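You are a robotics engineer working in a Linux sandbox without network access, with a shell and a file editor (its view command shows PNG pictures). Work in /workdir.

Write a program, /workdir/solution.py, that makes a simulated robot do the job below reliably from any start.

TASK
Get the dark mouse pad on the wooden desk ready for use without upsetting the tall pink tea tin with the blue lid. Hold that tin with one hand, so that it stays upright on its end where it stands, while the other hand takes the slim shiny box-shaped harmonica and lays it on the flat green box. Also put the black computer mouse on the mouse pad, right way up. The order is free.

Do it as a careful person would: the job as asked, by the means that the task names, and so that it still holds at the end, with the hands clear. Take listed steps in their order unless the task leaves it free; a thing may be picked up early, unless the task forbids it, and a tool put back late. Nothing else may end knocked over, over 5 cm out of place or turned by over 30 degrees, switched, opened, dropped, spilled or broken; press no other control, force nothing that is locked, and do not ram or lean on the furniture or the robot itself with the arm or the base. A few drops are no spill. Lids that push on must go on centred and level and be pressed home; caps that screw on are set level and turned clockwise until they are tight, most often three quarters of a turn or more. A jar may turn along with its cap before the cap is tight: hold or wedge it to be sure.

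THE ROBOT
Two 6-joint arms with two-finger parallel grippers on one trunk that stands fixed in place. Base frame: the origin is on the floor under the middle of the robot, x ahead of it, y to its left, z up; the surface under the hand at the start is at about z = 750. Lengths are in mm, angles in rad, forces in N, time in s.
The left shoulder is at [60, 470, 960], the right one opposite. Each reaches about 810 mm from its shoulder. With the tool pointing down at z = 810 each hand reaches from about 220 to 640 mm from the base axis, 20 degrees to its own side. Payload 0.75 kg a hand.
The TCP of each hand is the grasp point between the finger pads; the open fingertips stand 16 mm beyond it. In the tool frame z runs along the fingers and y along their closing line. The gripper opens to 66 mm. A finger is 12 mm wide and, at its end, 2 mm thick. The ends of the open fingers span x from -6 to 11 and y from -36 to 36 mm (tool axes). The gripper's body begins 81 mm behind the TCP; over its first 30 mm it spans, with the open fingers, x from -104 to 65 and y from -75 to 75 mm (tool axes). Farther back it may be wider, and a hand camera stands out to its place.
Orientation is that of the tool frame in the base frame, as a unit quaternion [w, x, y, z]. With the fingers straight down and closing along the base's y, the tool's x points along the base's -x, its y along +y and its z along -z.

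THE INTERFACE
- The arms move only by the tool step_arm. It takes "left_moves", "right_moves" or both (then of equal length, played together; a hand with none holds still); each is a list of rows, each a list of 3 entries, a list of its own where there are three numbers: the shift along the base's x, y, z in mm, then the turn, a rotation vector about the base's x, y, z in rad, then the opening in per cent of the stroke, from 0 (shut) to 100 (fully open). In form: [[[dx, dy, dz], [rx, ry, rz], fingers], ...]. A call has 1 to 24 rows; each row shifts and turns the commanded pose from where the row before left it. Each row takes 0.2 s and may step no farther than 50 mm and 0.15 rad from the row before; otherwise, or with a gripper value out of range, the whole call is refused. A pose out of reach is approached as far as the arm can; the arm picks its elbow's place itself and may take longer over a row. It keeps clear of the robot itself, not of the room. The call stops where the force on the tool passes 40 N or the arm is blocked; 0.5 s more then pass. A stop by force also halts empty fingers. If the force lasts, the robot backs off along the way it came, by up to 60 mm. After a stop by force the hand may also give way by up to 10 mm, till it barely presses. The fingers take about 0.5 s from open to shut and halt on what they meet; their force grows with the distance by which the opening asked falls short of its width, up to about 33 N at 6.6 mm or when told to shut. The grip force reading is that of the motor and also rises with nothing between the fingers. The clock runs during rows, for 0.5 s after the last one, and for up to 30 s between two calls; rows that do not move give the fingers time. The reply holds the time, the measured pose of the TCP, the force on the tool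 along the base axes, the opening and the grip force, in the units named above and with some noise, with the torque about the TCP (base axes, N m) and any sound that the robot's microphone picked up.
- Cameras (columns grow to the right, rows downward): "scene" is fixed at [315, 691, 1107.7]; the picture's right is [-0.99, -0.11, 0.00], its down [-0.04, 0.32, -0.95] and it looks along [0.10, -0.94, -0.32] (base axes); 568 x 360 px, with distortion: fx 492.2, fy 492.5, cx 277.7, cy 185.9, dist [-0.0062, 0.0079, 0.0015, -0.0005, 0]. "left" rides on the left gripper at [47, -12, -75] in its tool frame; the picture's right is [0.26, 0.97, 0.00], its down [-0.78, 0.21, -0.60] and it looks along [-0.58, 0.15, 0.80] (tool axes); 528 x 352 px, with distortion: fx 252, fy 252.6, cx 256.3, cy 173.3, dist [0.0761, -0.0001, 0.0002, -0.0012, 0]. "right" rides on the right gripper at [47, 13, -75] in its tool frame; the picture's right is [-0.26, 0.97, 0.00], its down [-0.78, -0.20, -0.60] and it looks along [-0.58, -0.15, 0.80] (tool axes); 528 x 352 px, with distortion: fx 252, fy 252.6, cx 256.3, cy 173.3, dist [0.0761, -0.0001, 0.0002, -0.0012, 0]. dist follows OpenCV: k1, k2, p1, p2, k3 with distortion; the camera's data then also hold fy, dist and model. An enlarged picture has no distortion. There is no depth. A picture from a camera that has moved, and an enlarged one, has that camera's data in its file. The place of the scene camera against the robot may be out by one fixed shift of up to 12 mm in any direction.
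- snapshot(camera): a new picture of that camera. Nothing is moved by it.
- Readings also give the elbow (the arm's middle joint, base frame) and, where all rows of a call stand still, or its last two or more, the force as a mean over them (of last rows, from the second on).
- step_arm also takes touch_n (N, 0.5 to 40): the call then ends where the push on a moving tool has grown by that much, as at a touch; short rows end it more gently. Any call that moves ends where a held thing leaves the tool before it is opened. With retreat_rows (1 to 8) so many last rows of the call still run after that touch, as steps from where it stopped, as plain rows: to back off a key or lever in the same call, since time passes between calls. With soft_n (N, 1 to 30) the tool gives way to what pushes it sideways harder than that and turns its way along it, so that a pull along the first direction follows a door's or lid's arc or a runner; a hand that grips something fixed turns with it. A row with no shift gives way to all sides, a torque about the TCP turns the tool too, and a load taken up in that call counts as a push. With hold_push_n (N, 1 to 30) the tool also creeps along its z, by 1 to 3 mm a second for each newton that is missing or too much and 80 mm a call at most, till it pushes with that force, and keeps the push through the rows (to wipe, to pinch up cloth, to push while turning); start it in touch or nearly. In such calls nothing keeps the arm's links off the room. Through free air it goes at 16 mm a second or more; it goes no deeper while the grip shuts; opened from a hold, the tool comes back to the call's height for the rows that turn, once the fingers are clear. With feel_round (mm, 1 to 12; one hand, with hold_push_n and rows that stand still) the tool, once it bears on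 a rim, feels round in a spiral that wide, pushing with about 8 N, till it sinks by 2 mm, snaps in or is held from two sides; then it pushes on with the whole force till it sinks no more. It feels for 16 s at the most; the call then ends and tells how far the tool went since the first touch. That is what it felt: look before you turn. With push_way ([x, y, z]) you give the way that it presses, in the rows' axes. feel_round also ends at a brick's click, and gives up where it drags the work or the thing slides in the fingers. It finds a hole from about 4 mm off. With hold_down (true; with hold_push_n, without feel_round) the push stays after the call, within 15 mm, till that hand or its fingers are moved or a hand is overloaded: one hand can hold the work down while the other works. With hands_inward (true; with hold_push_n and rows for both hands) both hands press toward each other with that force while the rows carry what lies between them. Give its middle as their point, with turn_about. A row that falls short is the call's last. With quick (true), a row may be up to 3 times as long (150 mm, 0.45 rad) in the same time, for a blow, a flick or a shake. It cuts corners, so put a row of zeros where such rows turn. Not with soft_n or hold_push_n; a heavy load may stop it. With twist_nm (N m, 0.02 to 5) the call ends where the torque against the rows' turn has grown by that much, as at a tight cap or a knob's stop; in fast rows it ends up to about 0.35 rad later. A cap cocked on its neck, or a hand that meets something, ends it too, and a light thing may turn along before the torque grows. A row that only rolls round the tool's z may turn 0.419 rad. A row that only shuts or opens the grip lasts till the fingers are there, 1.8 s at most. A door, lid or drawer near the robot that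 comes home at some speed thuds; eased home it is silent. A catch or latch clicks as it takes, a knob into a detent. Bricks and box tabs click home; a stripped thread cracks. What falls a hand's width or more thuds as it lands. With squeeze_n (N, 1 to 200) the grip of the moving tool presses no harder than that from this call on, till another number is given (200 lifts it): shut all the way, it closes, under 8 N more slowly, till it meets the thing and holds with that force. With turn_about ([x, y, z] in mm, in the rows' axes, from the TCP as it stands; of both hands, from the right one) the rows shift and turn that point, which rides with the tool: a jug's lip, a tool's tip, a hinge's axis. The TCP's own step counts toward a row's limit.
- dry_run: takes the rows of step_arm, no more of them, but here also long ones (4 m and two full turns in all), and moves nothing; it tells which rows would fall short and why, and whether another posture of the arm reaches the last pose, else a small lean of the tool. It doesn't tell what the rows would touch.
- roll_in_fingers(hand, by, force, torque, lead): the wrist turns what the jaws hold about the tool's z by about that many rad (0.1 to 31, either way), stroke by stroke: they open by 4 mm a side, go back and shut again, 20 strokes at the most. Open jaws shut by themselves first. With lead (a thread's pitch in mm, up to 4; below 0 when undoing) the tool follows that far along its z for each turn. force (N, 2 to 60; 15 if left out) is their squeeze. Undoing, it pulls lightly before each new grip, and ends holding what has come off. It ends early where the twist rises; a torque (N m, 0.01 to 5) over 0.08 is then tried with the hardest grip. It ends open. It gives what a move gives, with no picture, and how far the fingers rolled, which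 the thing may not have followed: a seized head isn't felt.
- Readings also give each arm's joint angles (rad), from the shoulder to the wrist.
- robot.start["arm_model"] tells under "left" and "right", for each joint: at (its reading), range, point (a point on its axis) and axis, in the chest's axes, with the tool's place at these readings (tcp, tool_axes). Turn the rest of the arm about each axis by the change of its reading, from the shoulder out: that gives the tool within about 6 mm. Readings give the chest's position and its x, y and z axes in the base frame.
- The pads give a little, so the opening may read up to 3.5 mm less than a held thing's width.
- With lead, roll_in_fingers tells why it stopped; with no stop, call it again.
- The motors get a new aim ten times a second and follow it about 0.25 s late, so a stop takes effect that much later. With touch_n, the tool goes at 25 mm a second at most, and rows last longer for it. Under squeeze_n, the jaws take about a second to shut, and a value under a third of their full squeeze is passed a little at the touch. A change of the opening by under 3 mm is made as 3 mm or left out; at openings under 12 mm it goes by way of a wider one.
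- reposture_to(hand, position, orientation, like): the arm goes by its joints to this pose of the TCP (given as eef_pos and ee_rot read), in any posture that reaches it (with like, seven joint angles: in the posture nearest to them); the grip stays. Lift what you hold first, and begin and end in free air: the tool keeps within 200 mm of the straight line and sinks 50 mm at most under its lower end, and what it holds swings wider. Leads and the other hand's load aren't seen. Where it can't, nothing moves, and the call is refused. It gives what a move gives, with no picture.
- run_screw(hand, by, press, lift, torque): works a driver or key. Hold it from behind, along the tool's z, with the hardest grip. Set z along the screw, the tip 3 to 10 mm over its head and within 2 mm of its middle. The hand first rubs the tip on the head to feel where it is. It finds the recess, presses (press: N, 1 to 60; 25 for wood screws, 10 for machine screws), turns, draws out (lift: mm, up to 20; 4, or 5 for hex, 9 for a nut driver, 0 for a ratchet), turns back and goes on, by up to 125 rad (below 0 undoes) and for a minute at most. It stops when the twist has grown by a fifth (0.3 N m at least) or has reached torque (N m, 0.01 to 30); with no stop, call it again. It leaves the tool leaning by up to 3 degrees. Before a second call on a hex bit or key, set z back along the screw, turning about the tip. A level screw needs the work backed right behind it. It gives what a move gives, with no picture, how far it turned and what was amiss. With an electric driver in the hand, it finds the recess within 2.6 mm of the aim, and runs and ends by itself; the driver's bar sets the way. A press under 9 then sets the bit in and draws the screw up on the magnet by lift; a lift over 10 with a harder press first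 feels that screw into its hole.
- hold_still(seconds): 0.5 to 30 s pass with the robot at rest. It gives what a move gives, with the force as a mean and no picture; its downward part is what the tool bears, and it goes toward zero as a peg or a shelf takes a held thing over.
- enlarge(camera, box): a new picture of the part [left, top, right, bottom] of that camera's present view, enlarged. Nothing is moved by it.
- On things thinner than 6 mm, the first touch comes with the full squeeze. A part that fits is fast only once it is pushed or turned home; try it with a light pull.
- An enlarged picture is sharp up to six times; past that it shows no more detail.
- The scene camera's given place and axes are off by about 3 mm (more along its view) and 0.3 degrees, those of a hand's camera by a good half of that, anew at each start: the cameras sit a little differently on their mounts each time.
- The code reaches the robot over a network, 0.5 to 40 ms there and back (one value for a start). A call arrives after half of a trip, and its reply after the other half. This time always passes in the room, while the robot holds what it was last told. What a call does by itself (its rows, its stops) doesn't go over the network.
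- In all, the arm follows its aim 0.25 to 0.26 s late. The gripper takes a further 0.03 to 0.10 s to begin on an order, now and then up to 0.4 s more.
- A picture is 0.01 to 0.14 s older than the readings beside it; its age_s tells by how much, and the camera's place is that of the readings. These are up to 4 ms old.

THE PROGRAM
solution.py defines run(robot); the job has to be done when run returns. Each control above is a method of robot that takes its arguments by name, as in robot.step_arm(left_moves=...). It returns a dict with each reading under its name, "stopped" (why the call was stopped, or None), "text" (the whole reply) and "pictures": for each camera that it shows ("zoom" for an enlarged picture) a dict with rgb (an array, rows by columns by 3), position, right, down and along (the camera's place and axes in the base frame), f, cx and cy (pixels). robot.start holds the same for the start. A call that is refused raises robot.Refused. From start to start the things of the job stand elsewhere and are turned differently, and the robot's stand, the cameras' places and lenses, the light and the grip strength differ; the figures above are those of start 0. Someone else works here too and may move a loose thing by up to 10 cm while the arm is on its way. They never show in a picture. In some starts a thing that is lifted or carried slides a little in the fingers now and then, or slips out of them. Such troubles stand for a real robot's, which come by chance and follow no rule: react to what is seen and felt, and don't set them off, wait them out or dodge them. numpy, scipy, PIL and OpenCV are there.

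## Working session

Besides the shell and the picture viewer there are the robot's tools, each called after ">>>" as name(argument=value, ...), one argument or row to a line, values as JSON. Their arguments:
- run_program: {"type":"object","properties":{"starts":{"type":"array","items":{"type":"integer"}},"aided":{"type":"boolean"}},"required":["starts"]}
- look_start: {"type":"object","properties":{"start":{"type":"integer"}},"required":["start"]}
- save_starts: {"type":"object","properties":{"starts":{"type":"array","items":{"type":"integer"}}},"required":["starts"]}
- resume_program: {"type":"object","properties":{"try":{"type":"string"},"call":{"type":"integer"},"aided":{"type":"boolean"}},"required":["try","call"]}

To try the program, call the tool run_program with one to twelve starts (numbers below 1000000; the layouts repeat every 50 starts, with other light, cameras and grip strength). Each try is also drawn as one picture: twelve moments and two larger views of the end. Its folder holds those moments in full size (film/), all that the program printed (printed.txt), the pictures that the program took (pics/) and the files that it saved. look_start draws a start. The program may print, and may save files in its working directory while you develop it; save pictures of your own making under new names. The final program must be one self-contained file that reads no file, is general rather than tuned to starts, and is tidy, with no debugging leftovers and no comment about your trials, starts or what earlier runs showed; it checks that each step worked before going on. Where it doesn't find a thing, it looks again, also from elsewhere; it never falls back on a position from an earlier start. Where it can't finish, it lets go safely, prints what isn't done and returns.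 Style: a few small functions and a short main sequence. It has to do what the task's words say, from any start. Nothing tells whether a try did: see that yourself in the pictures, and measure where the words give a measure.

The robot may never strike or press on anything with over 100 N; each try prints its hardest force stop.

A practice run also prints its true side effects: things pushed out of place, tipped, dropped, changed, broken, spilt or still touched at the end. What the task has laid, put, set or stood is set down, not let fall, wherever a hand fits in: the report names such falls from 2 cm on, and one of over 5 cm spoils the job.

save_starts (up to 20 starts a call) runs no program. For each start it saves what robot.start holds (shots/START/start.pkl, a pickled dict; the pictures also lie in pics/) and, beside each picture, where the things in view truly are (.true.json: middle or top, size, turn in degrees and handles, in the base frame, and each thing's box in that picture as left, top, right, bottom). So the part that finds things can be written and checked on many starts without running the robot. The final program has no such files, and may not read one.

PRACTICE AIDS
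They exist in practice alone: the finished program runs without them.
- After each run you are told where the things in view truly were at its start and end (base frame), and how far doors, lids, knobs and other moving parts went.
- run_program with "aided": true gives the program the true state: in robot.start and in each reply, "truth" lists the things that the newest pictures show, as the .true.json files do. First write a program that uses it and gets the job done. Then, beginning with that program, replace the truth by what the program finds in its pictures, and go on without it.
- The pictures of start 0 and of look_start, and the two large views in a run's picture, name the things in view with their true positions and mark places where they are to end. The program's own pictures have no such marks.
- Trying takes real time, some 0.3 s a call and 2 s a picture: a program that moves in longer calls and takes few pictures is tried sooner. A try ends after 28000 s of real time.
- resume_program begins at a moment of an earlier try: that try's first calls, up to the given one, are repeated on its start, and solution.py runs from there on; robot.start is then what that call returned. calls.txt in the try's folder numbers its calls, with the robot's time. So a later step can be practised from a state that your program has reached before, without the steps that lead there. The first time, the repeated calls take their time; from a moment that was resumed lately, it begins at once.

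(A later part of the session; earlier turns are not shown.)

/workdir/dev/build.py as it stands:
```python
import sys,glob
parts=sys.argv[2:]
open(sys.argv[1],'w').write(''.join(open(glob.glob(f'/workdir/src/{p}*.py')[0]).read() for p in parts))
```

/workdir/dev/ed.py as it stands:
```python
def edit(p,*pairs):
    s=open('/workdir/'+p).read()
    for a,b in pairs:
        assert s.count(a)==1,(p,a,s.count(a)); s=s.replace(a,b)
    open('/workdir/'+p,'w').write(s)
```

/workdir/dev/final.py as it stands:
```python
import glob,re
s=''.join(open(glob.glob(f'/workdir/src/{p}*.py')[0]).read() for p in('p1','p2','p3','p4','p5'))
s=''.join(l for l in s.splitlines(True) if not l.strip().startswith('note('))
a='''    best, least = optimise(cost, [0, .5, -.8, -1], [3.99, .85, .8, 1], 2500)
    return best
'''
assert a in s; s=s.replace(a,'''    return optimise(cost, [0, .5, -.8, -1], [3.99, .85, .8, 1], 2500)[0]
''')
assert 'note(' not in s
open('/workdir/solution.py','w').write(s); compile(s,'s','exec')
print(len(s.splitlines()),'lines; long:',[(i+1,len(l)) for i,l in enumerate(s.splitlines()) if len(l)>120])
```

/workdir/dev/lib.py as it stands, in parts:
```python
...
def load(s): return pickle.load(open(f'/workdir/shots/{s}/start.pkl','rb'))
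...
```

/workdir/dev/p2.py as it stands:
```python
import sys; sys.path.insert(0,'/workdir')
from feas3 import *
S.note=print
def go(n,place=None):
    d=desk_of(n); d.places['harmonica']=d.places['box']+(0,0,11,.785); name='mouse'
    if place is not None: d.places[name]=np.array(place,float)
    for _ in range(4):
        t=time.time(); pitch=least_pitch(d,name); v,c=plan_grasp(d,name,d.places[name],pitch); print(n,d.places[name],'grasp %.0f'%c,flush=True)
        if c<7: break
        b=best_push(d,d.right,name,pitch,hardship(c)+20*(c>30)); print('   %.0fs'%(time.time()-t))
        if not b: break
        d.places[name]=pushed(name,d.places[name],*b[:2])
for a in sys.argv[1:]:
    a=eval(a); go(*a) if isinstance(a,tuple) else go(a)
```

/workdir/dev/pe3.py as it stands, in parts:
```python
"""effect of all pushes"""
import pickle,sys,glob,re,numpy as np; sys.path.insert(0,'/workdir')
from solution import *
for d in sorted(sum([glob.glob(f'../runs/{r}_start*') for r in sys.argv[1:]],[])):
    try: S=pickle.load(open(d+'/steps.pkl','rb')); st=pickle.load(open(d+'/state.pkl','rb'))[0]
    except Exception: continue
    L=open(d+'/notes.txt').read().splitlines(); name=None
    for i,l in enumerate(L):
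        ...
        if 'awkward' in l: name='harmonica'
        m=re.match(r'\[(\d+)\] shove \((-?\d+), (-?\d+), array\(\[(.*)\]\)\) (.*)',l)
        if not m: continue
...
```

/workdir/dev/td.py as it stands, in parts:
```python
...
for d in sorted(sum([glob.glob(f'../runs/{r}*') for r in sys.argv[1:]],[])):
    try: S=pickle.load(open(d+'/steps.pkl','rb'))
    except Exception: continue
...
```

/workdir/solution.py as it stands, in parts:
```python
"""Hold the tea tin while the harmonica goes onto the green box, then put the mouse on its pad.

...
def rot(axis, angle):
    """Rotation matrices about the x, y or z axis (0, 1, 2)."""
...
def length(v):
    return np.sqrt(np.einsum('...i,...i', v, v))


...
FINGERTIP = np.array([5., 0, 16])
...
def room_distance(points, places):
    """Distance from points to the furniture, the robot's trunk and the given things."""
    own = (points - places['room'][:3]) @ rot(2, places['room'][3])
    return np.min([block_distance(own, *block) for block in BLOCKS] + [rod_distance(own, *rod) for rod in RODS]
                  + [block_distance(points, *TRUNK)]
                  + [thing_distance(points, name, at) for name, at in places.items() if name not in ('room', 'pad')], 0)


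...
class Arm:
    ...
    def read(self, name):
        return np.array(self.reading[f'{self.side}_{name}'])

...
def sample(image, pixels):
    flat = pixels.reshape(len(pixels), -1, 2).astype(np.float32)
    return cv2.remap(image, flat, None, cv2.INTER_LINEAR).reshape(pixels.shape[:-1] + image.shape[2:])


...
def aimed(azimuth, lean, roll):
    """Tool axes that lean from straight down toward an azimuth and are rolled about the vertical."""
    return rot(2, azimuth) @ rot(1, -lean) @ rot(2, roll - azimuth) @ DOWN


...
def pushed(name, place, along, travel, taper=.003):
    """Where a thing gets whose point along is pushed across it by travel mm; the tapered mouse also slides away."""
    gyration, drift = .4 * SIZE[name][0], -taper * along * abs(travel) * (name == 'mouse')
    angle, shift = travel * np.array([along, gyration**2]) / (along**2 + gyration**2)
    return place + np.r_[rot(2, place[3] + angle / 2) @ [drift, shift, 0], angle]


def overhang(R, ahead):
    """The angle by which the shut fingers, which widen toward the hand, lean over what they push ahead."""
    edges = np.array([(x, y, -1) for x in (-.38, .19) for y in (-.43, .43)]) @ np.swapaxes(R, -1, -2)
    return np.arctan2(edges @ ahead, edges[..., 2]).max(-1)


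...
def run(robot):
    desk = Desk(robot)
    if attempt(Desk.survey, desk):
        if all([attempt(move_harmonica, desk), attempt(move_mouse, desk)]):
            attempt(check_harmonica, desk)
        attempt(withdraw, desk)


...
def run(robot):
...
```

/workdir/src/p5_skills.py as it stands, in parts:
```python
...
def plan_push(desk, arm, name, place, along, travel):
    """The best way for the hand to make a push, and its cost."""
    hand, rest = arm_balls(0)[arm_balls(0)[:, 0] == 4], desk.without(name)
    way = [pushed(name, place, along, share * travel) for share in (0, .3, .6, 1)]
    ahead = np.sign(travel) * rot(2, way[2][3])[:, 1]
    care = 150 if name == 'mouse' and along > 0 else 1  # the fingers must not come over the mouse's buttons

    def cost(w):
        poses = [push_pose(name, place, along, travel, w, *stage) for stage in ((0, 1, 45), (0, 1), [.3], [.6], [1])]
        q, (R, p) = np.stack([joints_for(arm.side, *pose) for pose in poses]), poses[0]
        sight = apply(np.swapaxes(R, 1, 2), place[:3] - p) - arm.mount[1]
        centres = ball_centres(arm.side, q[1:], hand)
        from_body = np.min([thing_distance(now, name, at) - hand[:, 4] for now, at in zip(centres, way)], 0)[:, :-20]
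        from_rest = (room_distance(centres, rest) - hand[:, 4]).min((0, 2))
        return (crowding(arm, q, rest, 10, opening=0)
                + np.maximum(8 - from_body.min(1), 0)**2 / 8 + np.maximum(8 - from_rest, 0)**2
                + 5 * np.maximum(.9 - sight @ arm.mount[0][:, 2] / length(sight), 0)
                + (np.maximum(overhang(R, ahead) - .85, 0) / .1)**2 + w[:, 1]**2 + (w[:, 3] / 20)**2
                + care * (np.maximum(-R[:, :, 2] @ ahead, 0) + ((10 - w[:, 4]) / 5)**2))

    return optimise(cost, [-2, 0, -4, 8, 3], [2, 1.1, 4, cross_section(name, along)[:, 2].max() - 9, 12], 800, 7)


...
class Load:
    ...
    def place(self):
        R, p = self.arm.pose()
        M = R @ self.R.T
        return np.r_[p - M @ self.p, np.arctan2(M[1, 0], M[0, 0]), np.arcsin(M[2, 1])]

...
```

```bash
cd /workdir/dev; export OMP_NUM_THREADS=1 OPENBLAS_NUM_THREADS=1; cat > pe4.py <<'EOF'
"""rear pushes of the mouse: how the hand leans against the mouse's axis, and the turn got"""
import pickle,sys,glob,re,numpy as np; sys.path.insert(0,'/workdir')
from solution import *
for d in sorted(sum([glob.glob(f'../runs/{r}_start*') for r in sys.argv[1:]],[])):
    try: S=pickle.load(open(d+'/steps.pkl','rb')); st=pickle.load(open(d+'/state.pkl','rb'))[0]
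    except Exception: continue
    L=open(d+'/notes.txt').read().splitlines(); name=None
    for i,l in enumerate(L):
        if ' grasp ' in l: name=l.split()[2]
        if 'awkward' in l: name='harmonica'
        m=re.match(r'\[(\d+)\] shove \((-?\d+), (-?\d+), array\(\[(.*)\]\)\) (.*)',l)
        if not m or name!='mouse': continue
        v,along,travel=map(int,m.groups()[:3]); w=np.array([float(x) for x in m.group(4).split(',')])
        if along>-30: continue
        nxt=[int(x[1:x.index(']')]) for x in L[i+1:] if ' grasp ' in x or 'awkward' in x]; e=nxt[0] if nxt else len(st)-1
        P=[(a,b) for a,b in zip(S,S[1:]) if v<=b['views']<=e and b['opening']==0 and b['n']>5 and (b['pose'][1]+b['pose'][0]@FINGERTIP)[2]<790 and length(b['shift'][:2])>15]
        if not P or e>=len(st): continue
        a,b=P[0]
        before,after=st[b['views']-1][0][name],st[e][0][name]; exp=pushed(name,before,along,travel)
        R=aimed(*w[:3]); oh=overhang(R,np.sign(travel)*rot(2,(before[3]+exp[3])/2)[:,1])
        da=(after[3]-before[3]+np.pi)%(2*np.pi)-np.pi
        F=rot(2,before[3]); run=-R[:,2]@F/-R[2,2]; run[1]*=np.sign(travel)
        tips=[x['pose'][1]+x['pose'][0]@FINGERTIP for x in (a,b)]
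        t0=(tips[0]-before[:3])@F; t1=(tips[1]-after[:3])@rot(2,after[3]); y=R[:,1]@F; y*=np.sign(y[0])
        print(d[8:].ljust(13),'%4d %4d oh %5.2f h %4.1f'%(along,travel,oh,w[3]),'hand toward front %5.2f ahead %5.2f'%tuple(run[:2]),'close-axis x %.2f'%y[0],'tip0',t0.round(),'tip1',t1.round(),'ratio %5.2f'%(da/(exp[3]-before[3])))
EOF
python pe4.py '03?' '04?' | sort -k3,3n | cut -c1-200
```

```text
044_start99    -42 -110 oh  0.97 h 21.0 hand toward front  0.50 ahead  0.79 close-axis x 0.81 tip0 [-44.  40.  21.] tip1 [-46.  31.  22.] ratio  0.05
031_start70    -42  -90 oh  0.97 h 22.7 hand toward front  0.02 ahead  1.01 close-axis x 0.94 tip0 [-41.  43.  24.] tip1 [-31.  30.  29.] ratio  1.01
037_start46    -42  -90 oh -0.11 h 17.2 hand toward front  0.29 ahead -0.90 close-axis x 0.64 tip0 [-42.  36.  18.] tip1 [-41.  41.  13.] ratio  1.10
037_start48    -42  -90 oh  0.04 h 15.7 hand toward front  0.39 ahead -0.91 close-axis x 0.39 tip0 [-43.  33.  15.] tip1 [-38.  37.  16.] ratio  1.02
037_start70    -42  -90 oh  0.97 h 21.0 hand toward front  0.04 ahead  1.01 close-axis x 0.94 tip0 [-43.  41.  21.] tip1 [-28.  39.  23.] ratio  0.93
037_start96    -42  -90 oh -0.19 h 20.2 hand toward front  0.35 ahead -1.01 close-axis x 0.76 tip0 [-42.  37.  21.] tip1 [-34.  39.  14.] ratio  1.08
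037_start98    -42  -90 oh  0.07 h 20.6 hand toward front  0.40 ahead -0.88 close-axis x 0.34 tip0 [-40.  31.  19.] tip1 [-41.  36.  19.] ratio  1.09
044_start120   -42  -90 oh  0.90 h 20.9 hand toward front  0.03 ahead  0.91 close-axis x 0.96 tip0 [-40.  38.  21.] tip1 [-27.  39.  23.] ratio  0.88
044_start85    -42  -90 oh  0.96 h 20.9 hand toward front  0.18 ahead  0.63 close-axis x 0.90 tip0 [-43.  42.  19.] tip1 [-36.  41.  22.] ratio  0.24
039_start11    -42  -70 oh  0.09 h  8.0 hand toward front  0.23 ahead -0.51 close-axis x 0.63 tip0 [-43.  38.   9.] tip1 [-39.  40.   4.] ratio  1.02
039_start34    -42  -70 oh  1.18 h 20.9 hand toward front -0.10 ahead  1.49 close-axis x 0.97 tip0 [-45.  50.  20.] tip1 [-38.  26.  26.] ratio  0.63
043_start34    -42  -70 oh  1.16 h 20.6 hand toward front -0.11 ahead  1.36 close-axis x 1.00 tip0 [-43.  46.  21.] tip1 [-34.  39.  21.] ratio  0.92
043_start48    -42  -70 oh  0.16 h 21.0 hand toward front  0.46 ahead -0.71 close-axis x 0.16 tip0 [-41.  32.  20.] tip1 [-38.  36.  19.] ratio  1.11
044_start63    -42  -70 oh  0.87 h 19.9 hand toward front  0.04 ahead  0.82 close-axis x 0.96 tip0 [-43.  42.  22.] tip1 [-41.  31.  21.] ratio  0.98
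031_start55    -42  -54 oh  0.88 h 13.1 hand toward front  0.10 ahead  0.52 close-axis x 0.95 tip0 [-42.  51.  13.] tip1 [-36.  48.  15.] ratio  0.77
036_start47    -42  -54 oh  0.89 h 14.2 hand toward front -0.50 ahead  0.61 close-axis x 0.92 tip0 [-39.  48.  14.] tip1 [-35.  33.  16.] ratio  0.96
031_start51    -42  -38 oh  0.85 h 10.4 hand toward front -0.14 ahead  0.50 close-axis x 0.10 tip0 [-44.  50.   9.] tip1 [-34.  46.  11.] ratio  0.80
037_start46    -42  -38 oh  0.53 h 17.8 hand toward front  1.07 ahead -0.51 close-axis x 0.02 tip0 [-46.  36.  17.] tip1 [-35.  42.  17.] ratio  1.24
039_start34    -42  -38 oh  0.89 h 20.5 hand toward front -0.55 ahead  0.64 close-axis x 0.80 tip0 [-38.  38.  22.] tip1 [-36.  31.  19.] ratio  0.75
043_start48    -42  -38 oh  0.35 h 20.7 hand toward front  0.92 ahead -0.50 close-axis x 0.69 tip0 [-43.  33.  22.] tip1 [-42.  37.  17.] ratio  0.76
043_start48    -42  -38 oh  0.52 h 20.9 hand toward front  1.39 ahead -0.70 close-axis x 0.05 tip0 [-44.  28.  22.] tip1 [-34.  37.  22.] ratio  0.94
033_start46    -42  -22 oh  0.66 h 21.7 hand toward front  1.33 ahead -0.43 close-axis x 0.01 tip0 [-40.  33.  22.] tip1 [-44.  42.  18.] ratio  0.33
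033_start48    -42  -22 oh  0.60 h 18.2 hand toward front  1.02 ahead -0.32 close-axis x 0.09 tip0 [-43.  39.  17.] tip1 [-40.  40.  21.] ratio  0.74
039_start34    -42  -22 oh  0.87 h 12.8 hand toward front -0.66 ahead  0.44 close-axis x 0.22 tip0 [-34.  48.  14.] tip1 [-35.  41.  15.] ratio  0.72
043_start34    -42  -22 oh  0.78 h 14.2 hand toward front -0.50 ahead  0.37 close-axis x 0.87 tip0 [-35.  42.  14.] tip1 [-37.  41.  14.] ratio  0.97
031_start79    -42   22 oh  0.84 h 17.2 hand toward front -0.47 ahead  0.48 close-axis x 0.91 tip0 [-36. -46.  18.] tip1 [-34. -40.  19.] ratio  0.85
039_start46    -42   22 oh  0.91 h 20.9 hand toward front -0.29 ahead  0.62 close-axis x 0.97 tip0 [-35. -44.  21.] tip1 [-38. -43.  18.] ratio  0.58
042_start98    -42   22 oh  1.00 h 21.0 hand toward front -0.00 ahead  1.01 close-axis x 1.00 tip0 [-43. -37.  19.] tip1 [-42. -31.  24.] ratio  0.55
043_start46    -42   22 oh  0.73 h  8.5 hand toward front -0.37 ahead  0.32 close-axis x 0.92 tip0 [-37. -49.   9.] tip1 [-32. -46.  10.] ratio  0.92
044_start68    -42   22 oh  0.84 h 15.3 hand toward front -0.48 ahead  0.50 close-axis x 0.91 tip0 [-37. -47.  15.] tip1 [-32. -43.  19.] ratio  1.10
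030_start29    -42   38 oh  0.84 h 16.1 hand toward front -0.47 ahead  0.50 close-axis x 0.91 tip0 [-34. -46.  16.] tip1 [-38. -34.  14.] ratio  0.81
031_start50    -42   38 oh  0.78 h  8.0 hand toward front  0.13 ahead  0.33 close-axis x 0.99 tip0 [-44. -49.   9.] tip1 [-34. -51.  11.] ratio  0.89
031_start62    -42   38 oh  0.86 h 13.1 hand toward front -0.24 ahead  0.54 close-axis x 0.98 tip0 [-39. -52.  13.] tip1 [-34. -52.  13.] ratio  0.81
042_start46    -42   38 oh  0.82 h 12.0 hand toward front -0.26 ahead  0.45 close-axis x 0.96 tip0 [-38. -51.  13.] tip1 [-34. -46.  13.] ratio  0.77
042_start98    -42   38 oh  0.84 h 12.5 hand toward front -0.52 ahead  0.51 close-axis x 0.90 tip0 [-28. -57.  12.] tip1 [-32. -40.  16.] ratio  0.67
042_start98    -42   38 oh  0.99 h 21.0 hand toward front -0.25 ahead  0.98 close-axis x 0.98 tip0 [-41. -38.  22.] tip1 [-36. -32.  24.] ratio  0.67
043_start46    -42   38 oh  0.95 h 20.7 hand toward front -0.22 ahead  0.68 close-axis x 0.98 tip0 [-39. -41.  21.] tip1 [-37. -42.  21.] ratio  0.44
044_start68    -42   38 oh  0.95 h 21.0 hand toward front -0.34 ahead  1.02 close-axis x 0.97 tip0 [-42. -41.  21.] tip1 [-36. -32.  24.] ratio  0.76
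031_start57    -42   54 oh  0.89 h 18.0 hand toward front -0.30 ahead  0.60 close-axis x 0.97 tip0 [-35. -48.  19.] tip1 [-30. -47.  19.] ratio  0.40
039_start46    -42   54 oh  0.93 h 20.3 hand toward front  0.38 ahead  0.79 close-axis x 0.91 tip0 [-48. -42.  19.] tip1 [-44. -23.  26.] ratio  0.34
042_start48    -42   70 oh  1.01 h 21.0 hand toward front -0.11 ahead  1.16 close-axis x 0.98 tip0 [-44. -42.  21.] tip1 [-36. -29.  27.] ratio  0.64
042_start96    -42   90 oh  0.85 h 18.8 hand toward front -0.25 ahead  0.64 close-axis x 0.93 tip0 [-36. -49.  20.] tip1 [-25. -39.  20.] ratio  0.92
042_start96    -42   90 oh  1.04 h 19.6 hand toward front  0.47 ahead  1.01 close-axis x 0.89 tip0 [-46. -45.  20.] tip1 [-42. -25.  26.] ratio  0.48
042_start46    -42  110 oh  1.06 h 21.0 hand toward front  0.54 ahead  1.00 close-axis x 0.85 tip0 [-46. -42.  21.] tip1 [-42. -25.  27.] ratio  0.53
```

```bash
cd /workdir/dev; export OMP_NUM_THREADS=1 OPENBLAS_NUM_THREADS=1; cat > /tmp/q.py <<'EOF'
import pickle,sys,numpy as np; sys.path.insert(0,'/workdir')
from solution import *
S=pickle.load(open('/workdir/runs/044_start68/steps.pkl','rb'))
for s in S:
    if s['views']==28:
        m=s['truth'].get('wireless mouse'); R,p=s['pose']
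        own=None
        if m:
            F=rot(2,np.radians(m[1]+90)); own=(p+R@FINGERTIP-m[0])@F; ax=R[:,2]@F
        print('%.1f'%s['t'],s['n'],s['opening'],s['r']['right_grip_width'],m,own,ax,{k:v for k,v in s['truth'].items() if np.isscalar(v)},s['r'].get('heard'),s['r']['right_wrist_force'])
EOF
python /tmp/q.py; cat gb.py | head -30
```

```text
442.2 17 66.0 65.9 ([515.0, -8.0, 769.0], -80.0, 0) [-9.6   0.33 15.06] [ 0.74 -0.07 -0.67] {} None [-12.2, -18.1, 5.2]
443.4 3 66.0 65.9 ([515.0, -8.0, 769.0], -80.0, 0) [-6.1   2.68 18.58] [ 0.74 -0.08 -0.67] {} None [-11.6, -19.0, 5.3]
444.9 5 66.0 65.9 ([515.0, -8.0, 769.0], -80.0, 0) [-4.98  1.52 10.66] [ 0.74 -0.08 -0.67] {} None [0.9, 3.2, 4.0]
446.3 4 66.0 65.9 ([515.0, -8.0, 769.0], -80.0, 0) [-6.82  0.08  5.52] [ 0.74 -0.07 -0.67] {} None [1.1, 4.6, 4.7]
448.2 7 66.0 65.9 ([515.0, -8.0, 769.0], -80.0, 0) [ -8.57  -1.45 -10.66] [ 0.73 -0.07 -0.68] {} None [-5.1, -6.6, 5.0]
450.0 6 66.0 65.6 ([515.0, -9.0, 769.0], -80.0, 0) [ -8.67  -1.32 -15.4 ] [ 0.73 -0.08 -0.67] {} None [-6.0, -7.6, 11.1]
451.3 3 0 61.4 ([515.0, -9.0, 769.0], -79.0, 0) [ -8.79  -1.17 -15.5 ] [ 0.73 -0.09 -0.68] {} None [-3.7, -1.3, 8.9]
459.0 14 0 61.4 ([517.0, -8.0, 797.0], -79.0, 1) [ -8.99  -0.34 -15.58] [ 0.73 -0.09 -0.67] {} None [10.5, 15.3, -12.1]
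463.4 19 0 61.4 ([500.0, 59.0, 796.0], -47.0, 5) [-10.75  -2.66 -15.32] [ 0.71 -0.13 -0.69] {} None [-10.8, -15.6, 5.7]
469.9 27 0 61.4 ([488.0, 128.0, 799.0], -43.0, 1) [ -9.91  -3.09 -16.83] [ 0.74 -0.08 -0.67] {} None [-12.9, -24.9, 4.6]
471.6 6 0 61.4 ([486.0, 134.0, 790.0], -43.0, 2) [ -9.5   -3.43 -16.61] [ 0.75 -0.07 -0.65] {} None [-11.3, -23.9, 5.8]
474.7 10 0 59.5 ([484.0, 129.0, 772.0], -46.0, 1) [-5.8  -1.67 -9.82] [ 0.75 -0.03 -0.66] {'mouse back button': 0.6} click [-2.4, -6.3, 6.7]
475.6 2 0 59.5 ([483.0, 129.0, 772.0], -46.0, 1) [ -5.45  -2.41 -10.21] [ 0.75 -0.03 -0.66] {'mouse back button': 0.6} None [-0.5, -3.6, 2.8]
477.4 3 66.0 65.9 ([483.0, 130.0, 772.0], -46.0, 0) [-5.64 -3.49 -9.49] [ 0.75 -0.03 -0.66] {} None [-1.5, -4.3, 0.6]
480.7 14 66.0 65.9 ([483.0, 130.0, 772.0], -46.0, 0) [-4.32 -1.57 39.62] [ 0.75 -0.03 -0.66] {} None [2.3, 3.7, -7.9]
485.4 19 66.0 65.9 ([483.0, 130.0, 772.0], -46.0, 0) [-119.58   97.12  194.46] [ 0.53 -0.08 -0.84] {} None [3.2, 8.9, -4.3]
"""mouse grasps: true relative pose and buttons"""
import pickle,sys,glob,re,numpy as np; sys.path.insert(0,'/workdir')
from solution import *
for d in sorted(sum([glob.glob(f'../runs/{r}_start*') for r in sys.argv[1:]],[])):
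    try: S=pickle.load(open(d+'/steps.pkl','rb'))
    except Exception: continue
    for i,s in enumerate(S):
        if s['o'].get('squeeze_n')==30 and s['side']=='right' and S[i-1]['opening']>60:
            T=s['truth'].get('wireless mouse') or S[i-1]['truth'].get('wireless mouse'); R,p=s['pose']
            after=[]
            for x in S[i:]:
                if x['opening']>0: break
                after.append(x)
            b=['%.1f'%max([v for k,v in x['truth'].items() if 'mouse' in k and 'button' in k]+[0]) + ('c' if x['r'].get('heard') else '') for x in after]
            ws=' '.join('%.0f'%x['r']['right_grip_width'] for x in after)
            if not T: print(d[8:],'unaided',b,ws); continue
            M=rot(2,np.radians(T[1]+90)); tip=(p+R@FINGERTIP-np.r_[T[0][:2],750])@M; z=R[:,2]@M; y=R[:,1]@M; y*=np.sign(y[1])
            print(d[8:],'tip',tip.round(),'pitch %5.2f roll %5.2f skew %5.2f xfront %2d'%(np.arctan2(z[0],-z[2]),np.arcsin(y[2]),-y[0],np.sign((R[:,0]@M)[0])),'x19 %3.0f'%(tip[0]-(19-tip[2])*z[0]/-z[2]),' '.join(b),'|',ws)
```

```bash
cd /workdir/dev; cat > /tmp/e3.py <<'EOF'
import sys; sys.path.insert(0,'/workdir/dev')
from ed import edit
edit('src/p5_skills.py',
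('''    care = 150 if name == 'mouse' and along > 0 else 1  # the fingers must not come over the mouse's buttons
''','''    care = 150 if name == 'mouse' and along > 0 else 1  # the fingers must not come over the mouse's buttons
    inward = -np.fix(along / 30) * rot(2, place[3])[:, 0]  # leaning over an end this way, they would not turn it
'''),
('''        from_rest = (room_distance(centres, rest) - hand[:, 4]).min((0, 2))
''','''        from_rest = (room_distance(centres, rest) - hand[:, 4]).min((0, 2))
        over, over_middle = np.maximum(-R[:, :, 2] @ np.c_[ahead, inward], 0).T
'''),
('''                + care * (np.maximum(-R[:, :, 2] @ ahead, 0) + ((10 - w[:, 4]) / 5)**2))
''','''                + care * (over + ((10 - w[:, 4]) / 5)**2) + 80 * over * over_middle)
'''))
EOF
python /tmp/e3.py; cd /workdir; python dev/build.py solution.py p1 p2 p3 p4 p5 x0; cd dev; export OMP_NUM_THREADS=1 OPENBLAS_NUM_THREADS=1; time timeout 570 python p2.py 35 49 42 20 13 18 5 1 7 12
```

```text
35 [ 471.   -172.    750.      3.54] grasp 111
shove (-42, -90, array([-0.93,  0.58, -3.85, 20.99,  7.35])) 13.116680595800068
   27s
35 [ 425.37 -148.95  750.      4.5 ] grasp 1
49 [ 497.   -174.    750.      3.42] grasp 112
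shove (-42, 54, array([-0.62,  0.65, -3.55,  8.  ,  9.95])) 25.303609683254358
   28s
49 [ 489.97 -203.86  750.      2.85] grasp 28
shove (42, -70, array([-0.73,  0.76,  2.08, 17.  ,  9.92])) 5.900795229181293
   26s
49 [ 520.86 -178.82  750.      2.1 ] grasp 3
42 [ 574.   -220.    750.      3.32] grasp 49
shove (-42, 54, array([-0.51,  0.55,  2.94,  8.8 ,  9.43])) 7.246407538639952
   22s
42 [ 563.89 -248.96  750.      2.74] grasp 9
shove (42, -38, array([-0.61,  0.69,  0.78, 16.57,  9.98])) 4.0326427378206455
   22s
42 [ 579.74 -234.31  750.      2.34] grasp 2
20 [ 622.   -150.    750.      4.66] grasp 1088
shove (-42, -90, array([-0.05,  0.78,  0.09, 20.94,  6.36])) 11.286391782058008
   17s
20 [ 581.28 -180.91  750.      5.62] grasp 2
13 [ 602.   -149.    750.      4.66] grasp 803
shove (-42, -70, array([-0.05,  0.72,  0.24, 20.21,  7.58])) 8.139075201215526
   18s
13 [ 567.96 -169.55  750.      5.4 ] grasp 2
18 [516.   -44.   750.     1.01] grasp 432
shove (42, -22, array([-0.03,  0.72, -1.12,  8.  , 10.  ])) 15.170825915911422
   319s
18 [523.78 -53.78 750.     0.78] grasp 399
shove (-42, 54, array([-0.52,  0.86, -0.76, 20.84,  4.96])) 14.263065302390583
   20s
18 [515.65 -24.2  750.     0.21] grasp 4
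5 [ 477.   -148.    750.      3.94] grasp 123
shove (-42, -70, array([-0.79,  0.57, -3.63, 21.  , 10.26])) 6.969808655636745
   22s
5 [ 437.83 -141.17  750.      4.69] grasp 1
1 [ 480.   -158.    750.      4.49] grasp 75
shove (-42, -38, array([-0.42,  0.46, -3.41, 10.34, 10.79])) 3.536738596872916
   15s
1 [ 458.84 -162.26  750.      4.89] grasp 1
7 [ 514.   -162.    750.      0.42] grasp 45
real	9m30.008s
user	8m37.981s
sys	0m50.988s
```

```bash
cd /workdir; cp -r src old/src_045; python dev/final.py; python -m pyflakes solution.py 2>&1 | head; sed -n '/^def pushed/,/^def holds(/p' solution.py
```

```text
1219 lines; long: []
python3.13: No module named pyflakes
def pushed(name, place, along, travel, taper=.003):
    """Where a thing gets whose point along is pushed across it by travel mm; the tapered mouse also slides away."""
    gyration, drift = .4 * SIZE[name][0], -taper * along * abs(travel) * (name == 'mouse')
    angle, shift = travel * np.array([along, gyration**2]) / (along**2 + gyration**2)
    return place + np.r_[rot(2, place[3] + angle / 2) @ [drift, shift, 0], angle]


def overhang(R, ahead):
    """The angle by which the shut fingers, which widen toward the hand, lean over what they push ahead."""
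    edges = np.array([(x, y, -1) for x in (-.38, .19) for y in (-.43, .43)]) @ np.swapaxes(R, -1, -2)
    return np.arctan2(edges @ ahead, edges[..., 2]).max(-1)


def push_pose(name, place, along, travel, w, share, off=0, up=0, back=0):
    """The pose of the shut fingers at a share of a push; w holds their azimuth, lean, roll, height and gap when off.

    Fingers that lean over the thing meet it above their tips. Tips that start high sink, lest they skid over it.
    """
    side, R, now = -np.sign(travel), aimed(*w.T[:3]), pushed(name, place, along, share * travel, 0)
    midway = rot(2, (place[3] + now[3]) / 2)
    run = R[..., 2] @ midway / -R[..., 2, 2:]
    slope = np.tan(np.clip(overhang(R, -side * midway[:, 1]), 0, 1.2))[..., None]
    section, height = cross_section(name, along), w[..., 3] - .7 * share**.5 * np.maximum(w[..., 3] - 17, 0)
    rise = section[:, 2] - w[..., 3:4]
    flanks = section[:, 1] + np.where(rise > 0, slope, 1) * rise + 4 * np.hypot(1, slope)
    met_at = np.maximum(section[flanks.argmax(-1), 2] - w[..., 3], 0)
    tip = np.stack([along + run[..., 0] * met_at, side * (flanks.max(-1) + off * w[..., 4]), height + up], -1)
    contact = np.array([along, side * SIZE[name][1] / 3, 0])
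    return in_view(R, placed(tip, place) + placed(contact, now) - placed(contact, place) - R @ FINGERTIP, back)


def free_room(desk, name, place):
    """The gap from a thing at place to the nearest thing that it could run into."""
    edge = placed(SHAPE[name] * (1, 1, 0) + UP, place)
    to_pad = thing_distance(edge, 'pad', desk.places['pad']).min() if place[2] < PAD_TOP else np.inf
    return min((room_distance(placed(core(name)[:, :3], place), desk.without(name)) - core(name)[:, 3]).min(), to_pad)


def open_pushes(desk, name, place):
    """The pushes that run a thing at place into nothing, each with a cost for its length and its narrowness."""
    for point, travel in product(range(3), (-38, 38, -70, 70, -54, 54, -90, 90, -22, 22, -110, 110)):
        along = PUSH_POINTS[name][travel > 0][point]
        gaps = [free_room(desk, name, pushed(name, place, along, share * travel)) for share in (0, .3, .6, 1)]
        cost = max(min(gaps[0], 12) - min(gaps), 0)**2 / 8 + (travel / 70)**2
        if cost < 12:
            yield along, travel, cost


def plan_push(desk, arm, name, place, along, travel):
    """The best way for the hand to make a push, and its cost."""
    hand, rest = arm_balls(0)[arm_balls(0)[:, 0] == 4], desk.without(name)
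    way = [pushed(name, place, along, share * travel) for share in (0, .3, .6, 1)]
    ahead = np.sign(travel) * rot(2, way[2][3])[:, 1]
    care = 150 if name == 'mouse' and along > 0 else 1  # the fingers must not come over the mouse's buttons
    inward = -np.fix(along / 30) * rot(2, place[3])[:, 0]  # leaning over an end this way, they would not turn it

    def cost(w):
        poses = [push_pose(name, place, along, travel, w, *stage) for stage in ((0, 1, 45), (0, 1), [.3], [.6], [1])]
        q, (R, p) = np.stack([joints_for(arm.side, *pose) for pose in poses]), poses[0]
        sight = apply(np.swapaxes(R, 1, 2), place[:3] - p) - arm.mount[1]
        centres = ball_centres(arm.side, q[1:], hand)
        from_body = np.min([thing_distance(now, name, at) - hand[:, 4] for now, at in zip(centres, way)], 0)[:, :-20]
        from_rest = (room_distance(centres, rest) - hand[:, 4]).min((0, 2))
        over, over_middle = np.maximum(-R[:, :, 2] @ np.c_[ahead, inward], 0).T
        return (crowding(arm, q, rest, 10, opening=0)
                + np.maximum(8 - from_body.min(1), 0)**2 / 8 + np.maximum(8 - from_rest, 0)**2
                + 5 * np.maximum(.9 - sight @ arm.mount[0][:, 2] / length(sight), 0)
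                + (np.maximum(overhang(R, ahead) - .85, 0) / .1)**2 + w[:, 1]**2 + (w[:, 3] / 20)**2
                + care * (over + ((10 - w[:, 4]) / 5)**2) + 80 * over * over_middle)

    return optimise(cost, [-2, 0, -4, 8, 3], [2, 1.1, 4, cross_section(name, along)[:, 2].max() - 9, 12], 800, 7)


def hardship(cost):
    """A grasp's cost on the scale of pushes; from 16 on the hand may brush something."""
    return 2 * np.sqrt(cost) + 12 * (cost > 16)


def best_push(desk, arm, name, pitch, limit):
    """The first of one or two pushes that, with the right hand's grasp to follow, cost least and under limit."""
    def search(place, limit, more):
        best = None
        for along, travel, cost in open_pushes(desk, name, place):
            after = pushed(name, place, along, travel)
            rest = hardship(plan_grasp(desk, name, after, pitch, (600, 5))[1])
            if more or cost + rest < limit:
                w, effort = plan_push(desk, arm, name, place, along, travel)
                cost += effort if effort < 60 else np.inf
                if more and cost < limit:
                    rest = min(rest, search(after, min(rest, limit - cost), False)[1] + 2)
                if cost + rest < limit:
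                    best, limit = (along, travel, w), cost + rest
        return best, limit

    best, total = search(desk.places[name], limit, False)
    if total > 30:
        best, total = search(desk.places[name], limit, True)
    return best


def approach(desk, arm, name, pose, opening=STROKE):
    """Brings the hand to a pose over a thing; tells whether the thing is still there.

    If the view from that pose leaves it in doubt, a look from above decides.
    """
    before = placed(SHAPE[name], desk.places[name])
    for confirmed in (False, True):
        arm.opening = opening
        arm.travel(joints_for(arm.side, *pose), desk.places)
        arm.settle(*pose, 8)
        if confirmed or desk.still_there(name, View(arm)):
            return True
        desk.locate(name, arm)
        if length(placed(SHAPE[name], desk.places[name]) - before).max() > 10:
            return False


def back_off(arm, opening):
    """Stops bearing down, opens the fingers and lifts them clear."""
    arm.follow([arm.joints()])
    arm.grip(opening)
    arm.load = NO_LOAD
    R, p = arm.pose()
    arm.settle(R, p + 50 * UP, 8, 10)


def push(desk, arm, name, along, travel, w):
    def pose(*stage):
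        return push_pose(name, desk.places[name], along, travel, w, *stage)

    roomy = arm.clearance(joints_for(arm.side, *pose(0, 1, 45)), desk.places) > 10
    if approach(desk, arm, name, pose(0, 1, 45), STROKE if roomy else 0):
        arm.grip(0, squeeze_n=10)
        arm.settle(*pose(0, 1, 35), 4)
        if arm.settle(*pose(0, 1), 2.5, 8):
            arm.follow([joints_for(arm.side, *pose(*stage)) for stage in [*np.linspace(0, 1, 8)[:, None], (1, 1)]], 6)
            desk.places[name] = pushed(name, desk.places[name], along, travel)
        back_off(arm, 0)


def holds(arm, name):
```

>>> run_program(
  starts=[2,8,9,24,25],
)

```text
start 2: the simulator could not run this start; take another

start 8: the simulator could not run this start; take another

start 9: the simulator could not run this start; take another

start 24: the simulator could not run this start; take another

start 25: the simulator could not run this start; take another
```

```bash
cd /workdir; cp solution.py old/final_b.py; python -c "
import random
r=random.SystemRandom()
L=r.sample(range(50),50)
print([ (r.randrange(10,19000)*50+l) for l in L][:24])"
```

```text
[33475, 686029, 161651, 150196, 407888, 271948, 663132, 37811, 466480, 708137, 686427, 600859, 208215, 829260, 813450, 270045, 778293, 547216, 320262, 766797, 733618, 553184, 396544, 272813]
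```

>>> run_program(
  starts=[33475,686029,161651,150196,407888,271948,663132,37811,466480,708137,686427,600859],
)

```text
start 33475: the program ran to its end; ended at 317 s after 125 calls; force stops 0; side effects: none; picture: runs/046_start33475/film.png
truly, at the start (base frame, mm): tea tin middle [603.0, 105.0, 809.0], turned 2.0 degrees; harmonica middle [477.0, -43.0, 763.0], turned -166.0 degrees; green string box middle [389.0, -168.0, 755.0], turned -152.0 degrees; wireless mouse middle [516.0, -166.0, 769.0], turned -170.0 degrees; mouse pad top [555.0, 91.0, 753.0], turned -90.0 degrees; green string box flap middle [389.0, -167.0, 761.0], turned to -0.0 degrees (shut 0.0, open 150.0); toy robot middle [413.0, -281.0, 820.0], turned -140.0 degrees; computer glass door middle [542.0, -257.0, 958.0], turned to 0.0 degrees (shut 0.0, open 42.0); furry clip microphone middle [567.0, 530.0, 1009.0], turned -90.0 degrees; mobile phone middle [386.0, 730.0, 754.0], turned -78.0 degrees; boom upper arm middle [518.0, 480.0, 965.0], turned to 0.0 degrees (shut -12.0, open 45.0); second mouse button middle [505.0, -198.0, 773.0], slid to -0.0 (shut 0.0, open 1.0); boom upper link middle [533.0, 496.0, 945.0], turned to 0.0 degrees (shut -12.0, open 45.0); scroll wheel middle [522.0, -198.0, 772.0], turned to 0.0 degrees (shut 0.0, open 360.0); orange usb stick middle [374.0, 805.0, 754.0], turned -71.0 degrees; boom elbow middle [633.0, 605.0, 1004.0], turned to -0.0 degrees (shut -35.0, open 15.0)
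truly, at the end (base frame, mm): tea tin middle [607.0, 104.0, 809.0], turned 2.0 degrees; harmonica middle [393.0, -170.0, 772.0], turned 154.0 degrees; green string box middle [387.0, -172.0, 755.0], turned -152.0 degrees; wireless mouse middle [529.0, 3.0, 772.0], turned -81.0 degrees; mouse pad top [557.0, 91.0, 753.0], turned -90.0 degrees; foam windscreen middle [344.0, 292.0, 981.0], turned 136.0 degrees; microphone middle [337.0, 287.0, 949.0], turned to -0.0 degrees (shut -25.0, open 25.0); boom head middle [389.0, 347.0, 903.0], turned to -0.0 degrees (shut -45.0, open 12.0); boom upper arm middle [518.0, 480.0, 965.0], turned to 0.0 degrees (shut -12.0, open 45.0); microphone cable middle [345.0, 296.0, 868.0]; microphone plug middle [319.0, 273.0, 866.0], turned -90.0 degrees; boom upper link middle [533.0, 496.0, 945.0], turned to 0.0 degrees (shut -12.0, open 45.0); furry clip microphone middle [567.0, 530.0, 1009.0], turned -90.0 degrees; toy robot middle [413.0, -281.0, 820.0], turned -140.0 degrees; lower case fan middle [455.0, -460.0, 864.0], turned to 0.0 degrees (shut 0.0, open 360.0); computer glass door middle [542.0, -257.0, 958.0], turned to 0.0 degrees (shut 0.0, open 42.0)
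truly, parts that move: green string box flap turns from 0 (shut) to 150 (open) degrees: -0 at the start, -0 to -0 on the way, -0 at the end; computer glass door turns from 0 (shut) to 42 (open) degrees: 0 at the start, 0 to 0 on the way, 0 at the end; boom upper arm turns from -12 (shut) to 45 (open) degrees: 0 at the start, 0 to 0 on the way, 0 at the end; second mouse button slides from 0 (shut) to 1 (open) mm: -0 at the start, -0 to -0 on the way, -0 at the end; boom upper link turns from -12 (shut) to 45 (open) degrees: 0 at the start, 0 to 0 on the way, 0 at the end; scroll wheel turns from 0 (shut) to 360 (open) degrees: 0 at the start, 0 to 0 on the way, 0 at the end; boom elbow turns from -35 (shut) to 15 (open) degrees: -0 at the start, -0 to -0 on the way, -0 at the end; tuner power button slides from 0 (shut) to 2 (open) mm: -0 at the start, -0 to -0 on the way, -0 at the end

start 686029: the program ran to its end; ended at 608 s after 202 calls; force stops 0; side effects: none; picture: runs/046_start686029/film.png
truly, at the start (base frame, mm): tea tin middle [404.0, 51.0, 809.0], turned 99.0 degrees; harmonica middle [547.0, 60.0, 763.0], turned 124.0 degrees; green string box middle [359.0, -161.0, 755.0], turned 114.0 degrees; wireless mouse middle [534.0, -177.0, 769.0], turned -89.0 degrees; mouse pad top [505.0, 91.0, 753.0], turned -90.0 degrees; toy robot middle [363.0, -281.0, 820.0], turned -140.0 degrees; computer glass door middle [492.0, -257.0, 958.0], turned to 0.0 degrees (shut 0.0, open 42.0); foam windscreen middle [294.0, 292.0, 981.0], turned 136.0 degrees; green string box flap middle [360.0, -161.0, 761.0], turned to -0.0 degrees (shut 0.0, open 150.0); microphone middle [287.0, 287.0, 949.0], turned to -0.0 degrees (shut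 -25.0, open 25.0); microphone mute button middle [257.0, 275.0, 925.0], slid to -0.0 (shut 0.0, open 2.0); lid middle [404.0, 51.0, 860.0], turned 99.0 degrees; microphone plug middle [269.0, 273.0, 866.0], turned -90.0 degrees; microphone cable middle [295.0, 296.0, 868.0]; upper case fan middle [405.0, -460.0, 986.0], turned to 0.0 degrees (shut 0.0, open 360.0); mouse back button middle [533.0, -148.0, 769.0], slid to -0.0 (shut 0.0, open 1.0)
truly, at the end (base frame, mm): tea tin middle [414.0, 49.0, 809.0], turned 98.0 degrees; harmonica middle [358.0, -159.0, 772.0], turned 160.0 degrees; green string box middle [359.0, -161.0, 755.0], turned 114.0 degrees; wireless mouse middle [529.0, -4.0, 772.0], turned -38.0 degrees; mouse pad top [509.0, 90.0, 753.0], turned -90.0 degrees; foam windscreen middle [294.0, 292.0, 981.0], turned 136.0 degrees; boom head middle [339.0, 347.0, 903.0], turned to -0.0 degrees (shut -45.0, open 12.0); microphone middle [287.0, 287.0, 949.0], turned to -0.0 degrees (shut -25.0, open 25.0); boom upper arm middle [468.0, 480.0, 965.0], turned to 0.0 degrees (shut -12.0, open 45.0); boom upper link middle [483.0, 496.0, 945.0], turned to 0.0 degrees (shut -12.0, open 45.0); furry clip microphone middle [517.0, 530.0, 1009.0], turned -90.0 degrees; microphone cable middle [295.0, 296.0, 868.0]; upper case fan middle [405.0, -460.0, 986.0], turned to 0.0 degrees (shut 0.0, open 360.0); microphone plug middle [269.0, 273.0, 866.0], turned -90.0 degrees; toy robot middle [363.0, -281.0, 820.0], turned -140.0 degrees; computer glass door middle [492.0, -257.0, 958.0], turned to 0.0 degrees (shut 0.0, open 42.0)
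truly, parts that move: computer glass door turns from 0 (shut) to 42 (open) degrees: 0 at the start, 0 to 0 on the way, 0 at the end; green string box flap turns from 0 (shut) to 150 (open) degrees: -0 at the start, -0 to -0 on the way, -0 at the end; microphone turns from -25 (shut) to 25 (open) degrees: -0 at the start, -0 to -0 on the way, -0 at the end; microphone mute button slides from 0 (shut) to 2 (open) mm: -0 at the start, -0 to -0 on the way, -0 at the end; upper case fan turns from 0 (shut) to 360 (open) degrees: 0 at the start, 0 to 0 on the way, 0 at the end; mouse back button slides from 0 (shut) to 1 (open) mm: -0 at the start, -0 to -0 on the way, -0 at the end; boom head turns from -45 (shut) to 12 (open) degrees: -0 at the start, -0 to -0 on the way, -0 at the end; boom upper arm turns from -12 (shut) to 45 (open) degrees: 0 at the start, 0 to 0 on the way, 0 at the end

start 161651: the program ran to its end; ended at 374 s after 145 calls; force stops 0; side effects: none; picture: runs/046_start161651/film.png
truly, at the start (base frame, mm): tea tin middle [482.0, 124.0, 809.0], turned 108.0 degrees; harmonica middle [448.0, 1.0, 763.0], turned 143.0 degrees; green string box middle [349.0, -170.0, 755.0], turned 2.0 degrees; wireless mouse middle [480.0, -158.0, 769.0], turned 167.0 degrees; computer glass door middle [492.0, -257.0, 958.0], turned to 0.0 degrees (shut 0.0, open 42.0); foam windscreen middle [294.0, 292.0, 981.0], turned 136.0 degrees; microphone middle [287.0, 287.0, 949.0], turned to -0.0 degrees (shut -25.0, open 25.0); microphone mute button middle [257.0, 275.0, 925.0], slid to -0.0 (shut 0.0, open 2.0); toy robot middle [363.0, -281.0, 820.0], turned -140.0 degrees; green string box flap middle [349.0, -171.0, 761.0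], turned to -0.0 degrees (shut 0.0, open 150.0); microphone plug middle [269.0, 273.0, 866.0], turned -90.0 degrees; second mouse button middle [458.0, -184.0, 773.0], slid to -0.0 (shut 0.0, open 1.0); lid middle [482.0, 124.0, 860.0], turned 108.0 degrees; scroll wheel middle [473.0, -189.0, 772.0], turned to 0.0 degrees (shut 0.0, open 360.0); microphone cable middle [295.0, 296.0, 868.0]; main mouse button middle [489.0, -191.0, 774.0], slid to -0.0 (shut 0.0, open 1.0)
truly, at the end (base frame, mm): tea tin middle [490.0, 113.0, 809.0], turned 109.0 degrees; harmonica middle [354.0, -163.0, 772.0], turned -134.0 degrees; green string box middle [349.0, -170.0, 755.0], turned 2.0 degrees; wireless mouse middle [476.0, -3.0, 772.0], turned -71.0 degrees; mouse pad top [508.0, 88.0, 753.0], turned -90.0 degrees; foam windscreen middle [294.0, 292.0, 981.0], turned 136.0 degrees; boom head middle [339.0, 347.0, 903.0], turned to -0.0 degrees (shut -45.0, open 12.0); boom upper arm middle [468.0, 480.0, 965.0], turned to 0.0 degrees (shut -12.0, open 45.0); microphone middle [287.0, 287.0, 949.0], turned to -0.0 degrees (shut -25.0, open 25.0); boom upper link middle [483.0, 496.0, 945.0], turned to 0.0 degrees (shut -12.0, open 45.0); microphone cable middle [295.0, 296.0, 868.0]; upper case fan middle [405.0, -460.0, 986.0], turned to 0.0 degrees (shut 0.0, open 360.0); microphone plug middle [269.0, 273.0, 866.0], turned -90.0 degrees; toy robot middle [363.0, -281.0, 820.0], turned -140.0 degrees; computer glass door middle [492.0, -257.0, 958.0], turned to 0.0 degrees (shut 0.0, open 42.0); lower case fan middle [405.0, -460.0, 864.0], turned to 0.0 degrees (shut 0.0, open 360.0)
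truly, parts that move: computer glass door turns from 0 (shut) to 42 (open) degrees: 0 at the start, 0 to 0 on the way, 0 at the end; microphone turns from -25 (shut) to 25 (open) degrees: -0 at the start, -0 to -0 on the way, -0 at the end; microphone mute button slides from 0 (shut) to 2 (open) mm: -0 at the start, -0 to -0 on the way, -0 at the end; green string box flap turns from 0 (shut) to 150 (open) degrees: -0 at the start, -0 to -0 on the way, -0 at the end; second mouse button slides from 0 (shut) to 1 (open) mm: -0 at the start, -0 to -0 on the way, -0 at the end; scroll wheel turns from 0 (shut) to 360 (open) degrees: 0 at the start, 0 to 0 on the way, 0 at the end; main mouse button slides from 0 (shut) to 1 (open) mm: -0 at the start, -0 to -0 on the way, -0 at the end; boom head turns from -45 (shut) to 12 (open) degrees: -0 at the start, -0 to -0 on the way, -0 at the end

start 150196: the program ran to its end; ended at 631 s after 208 calls; force stops 0; side effects: none; picture: runs/046_start150196/film.png
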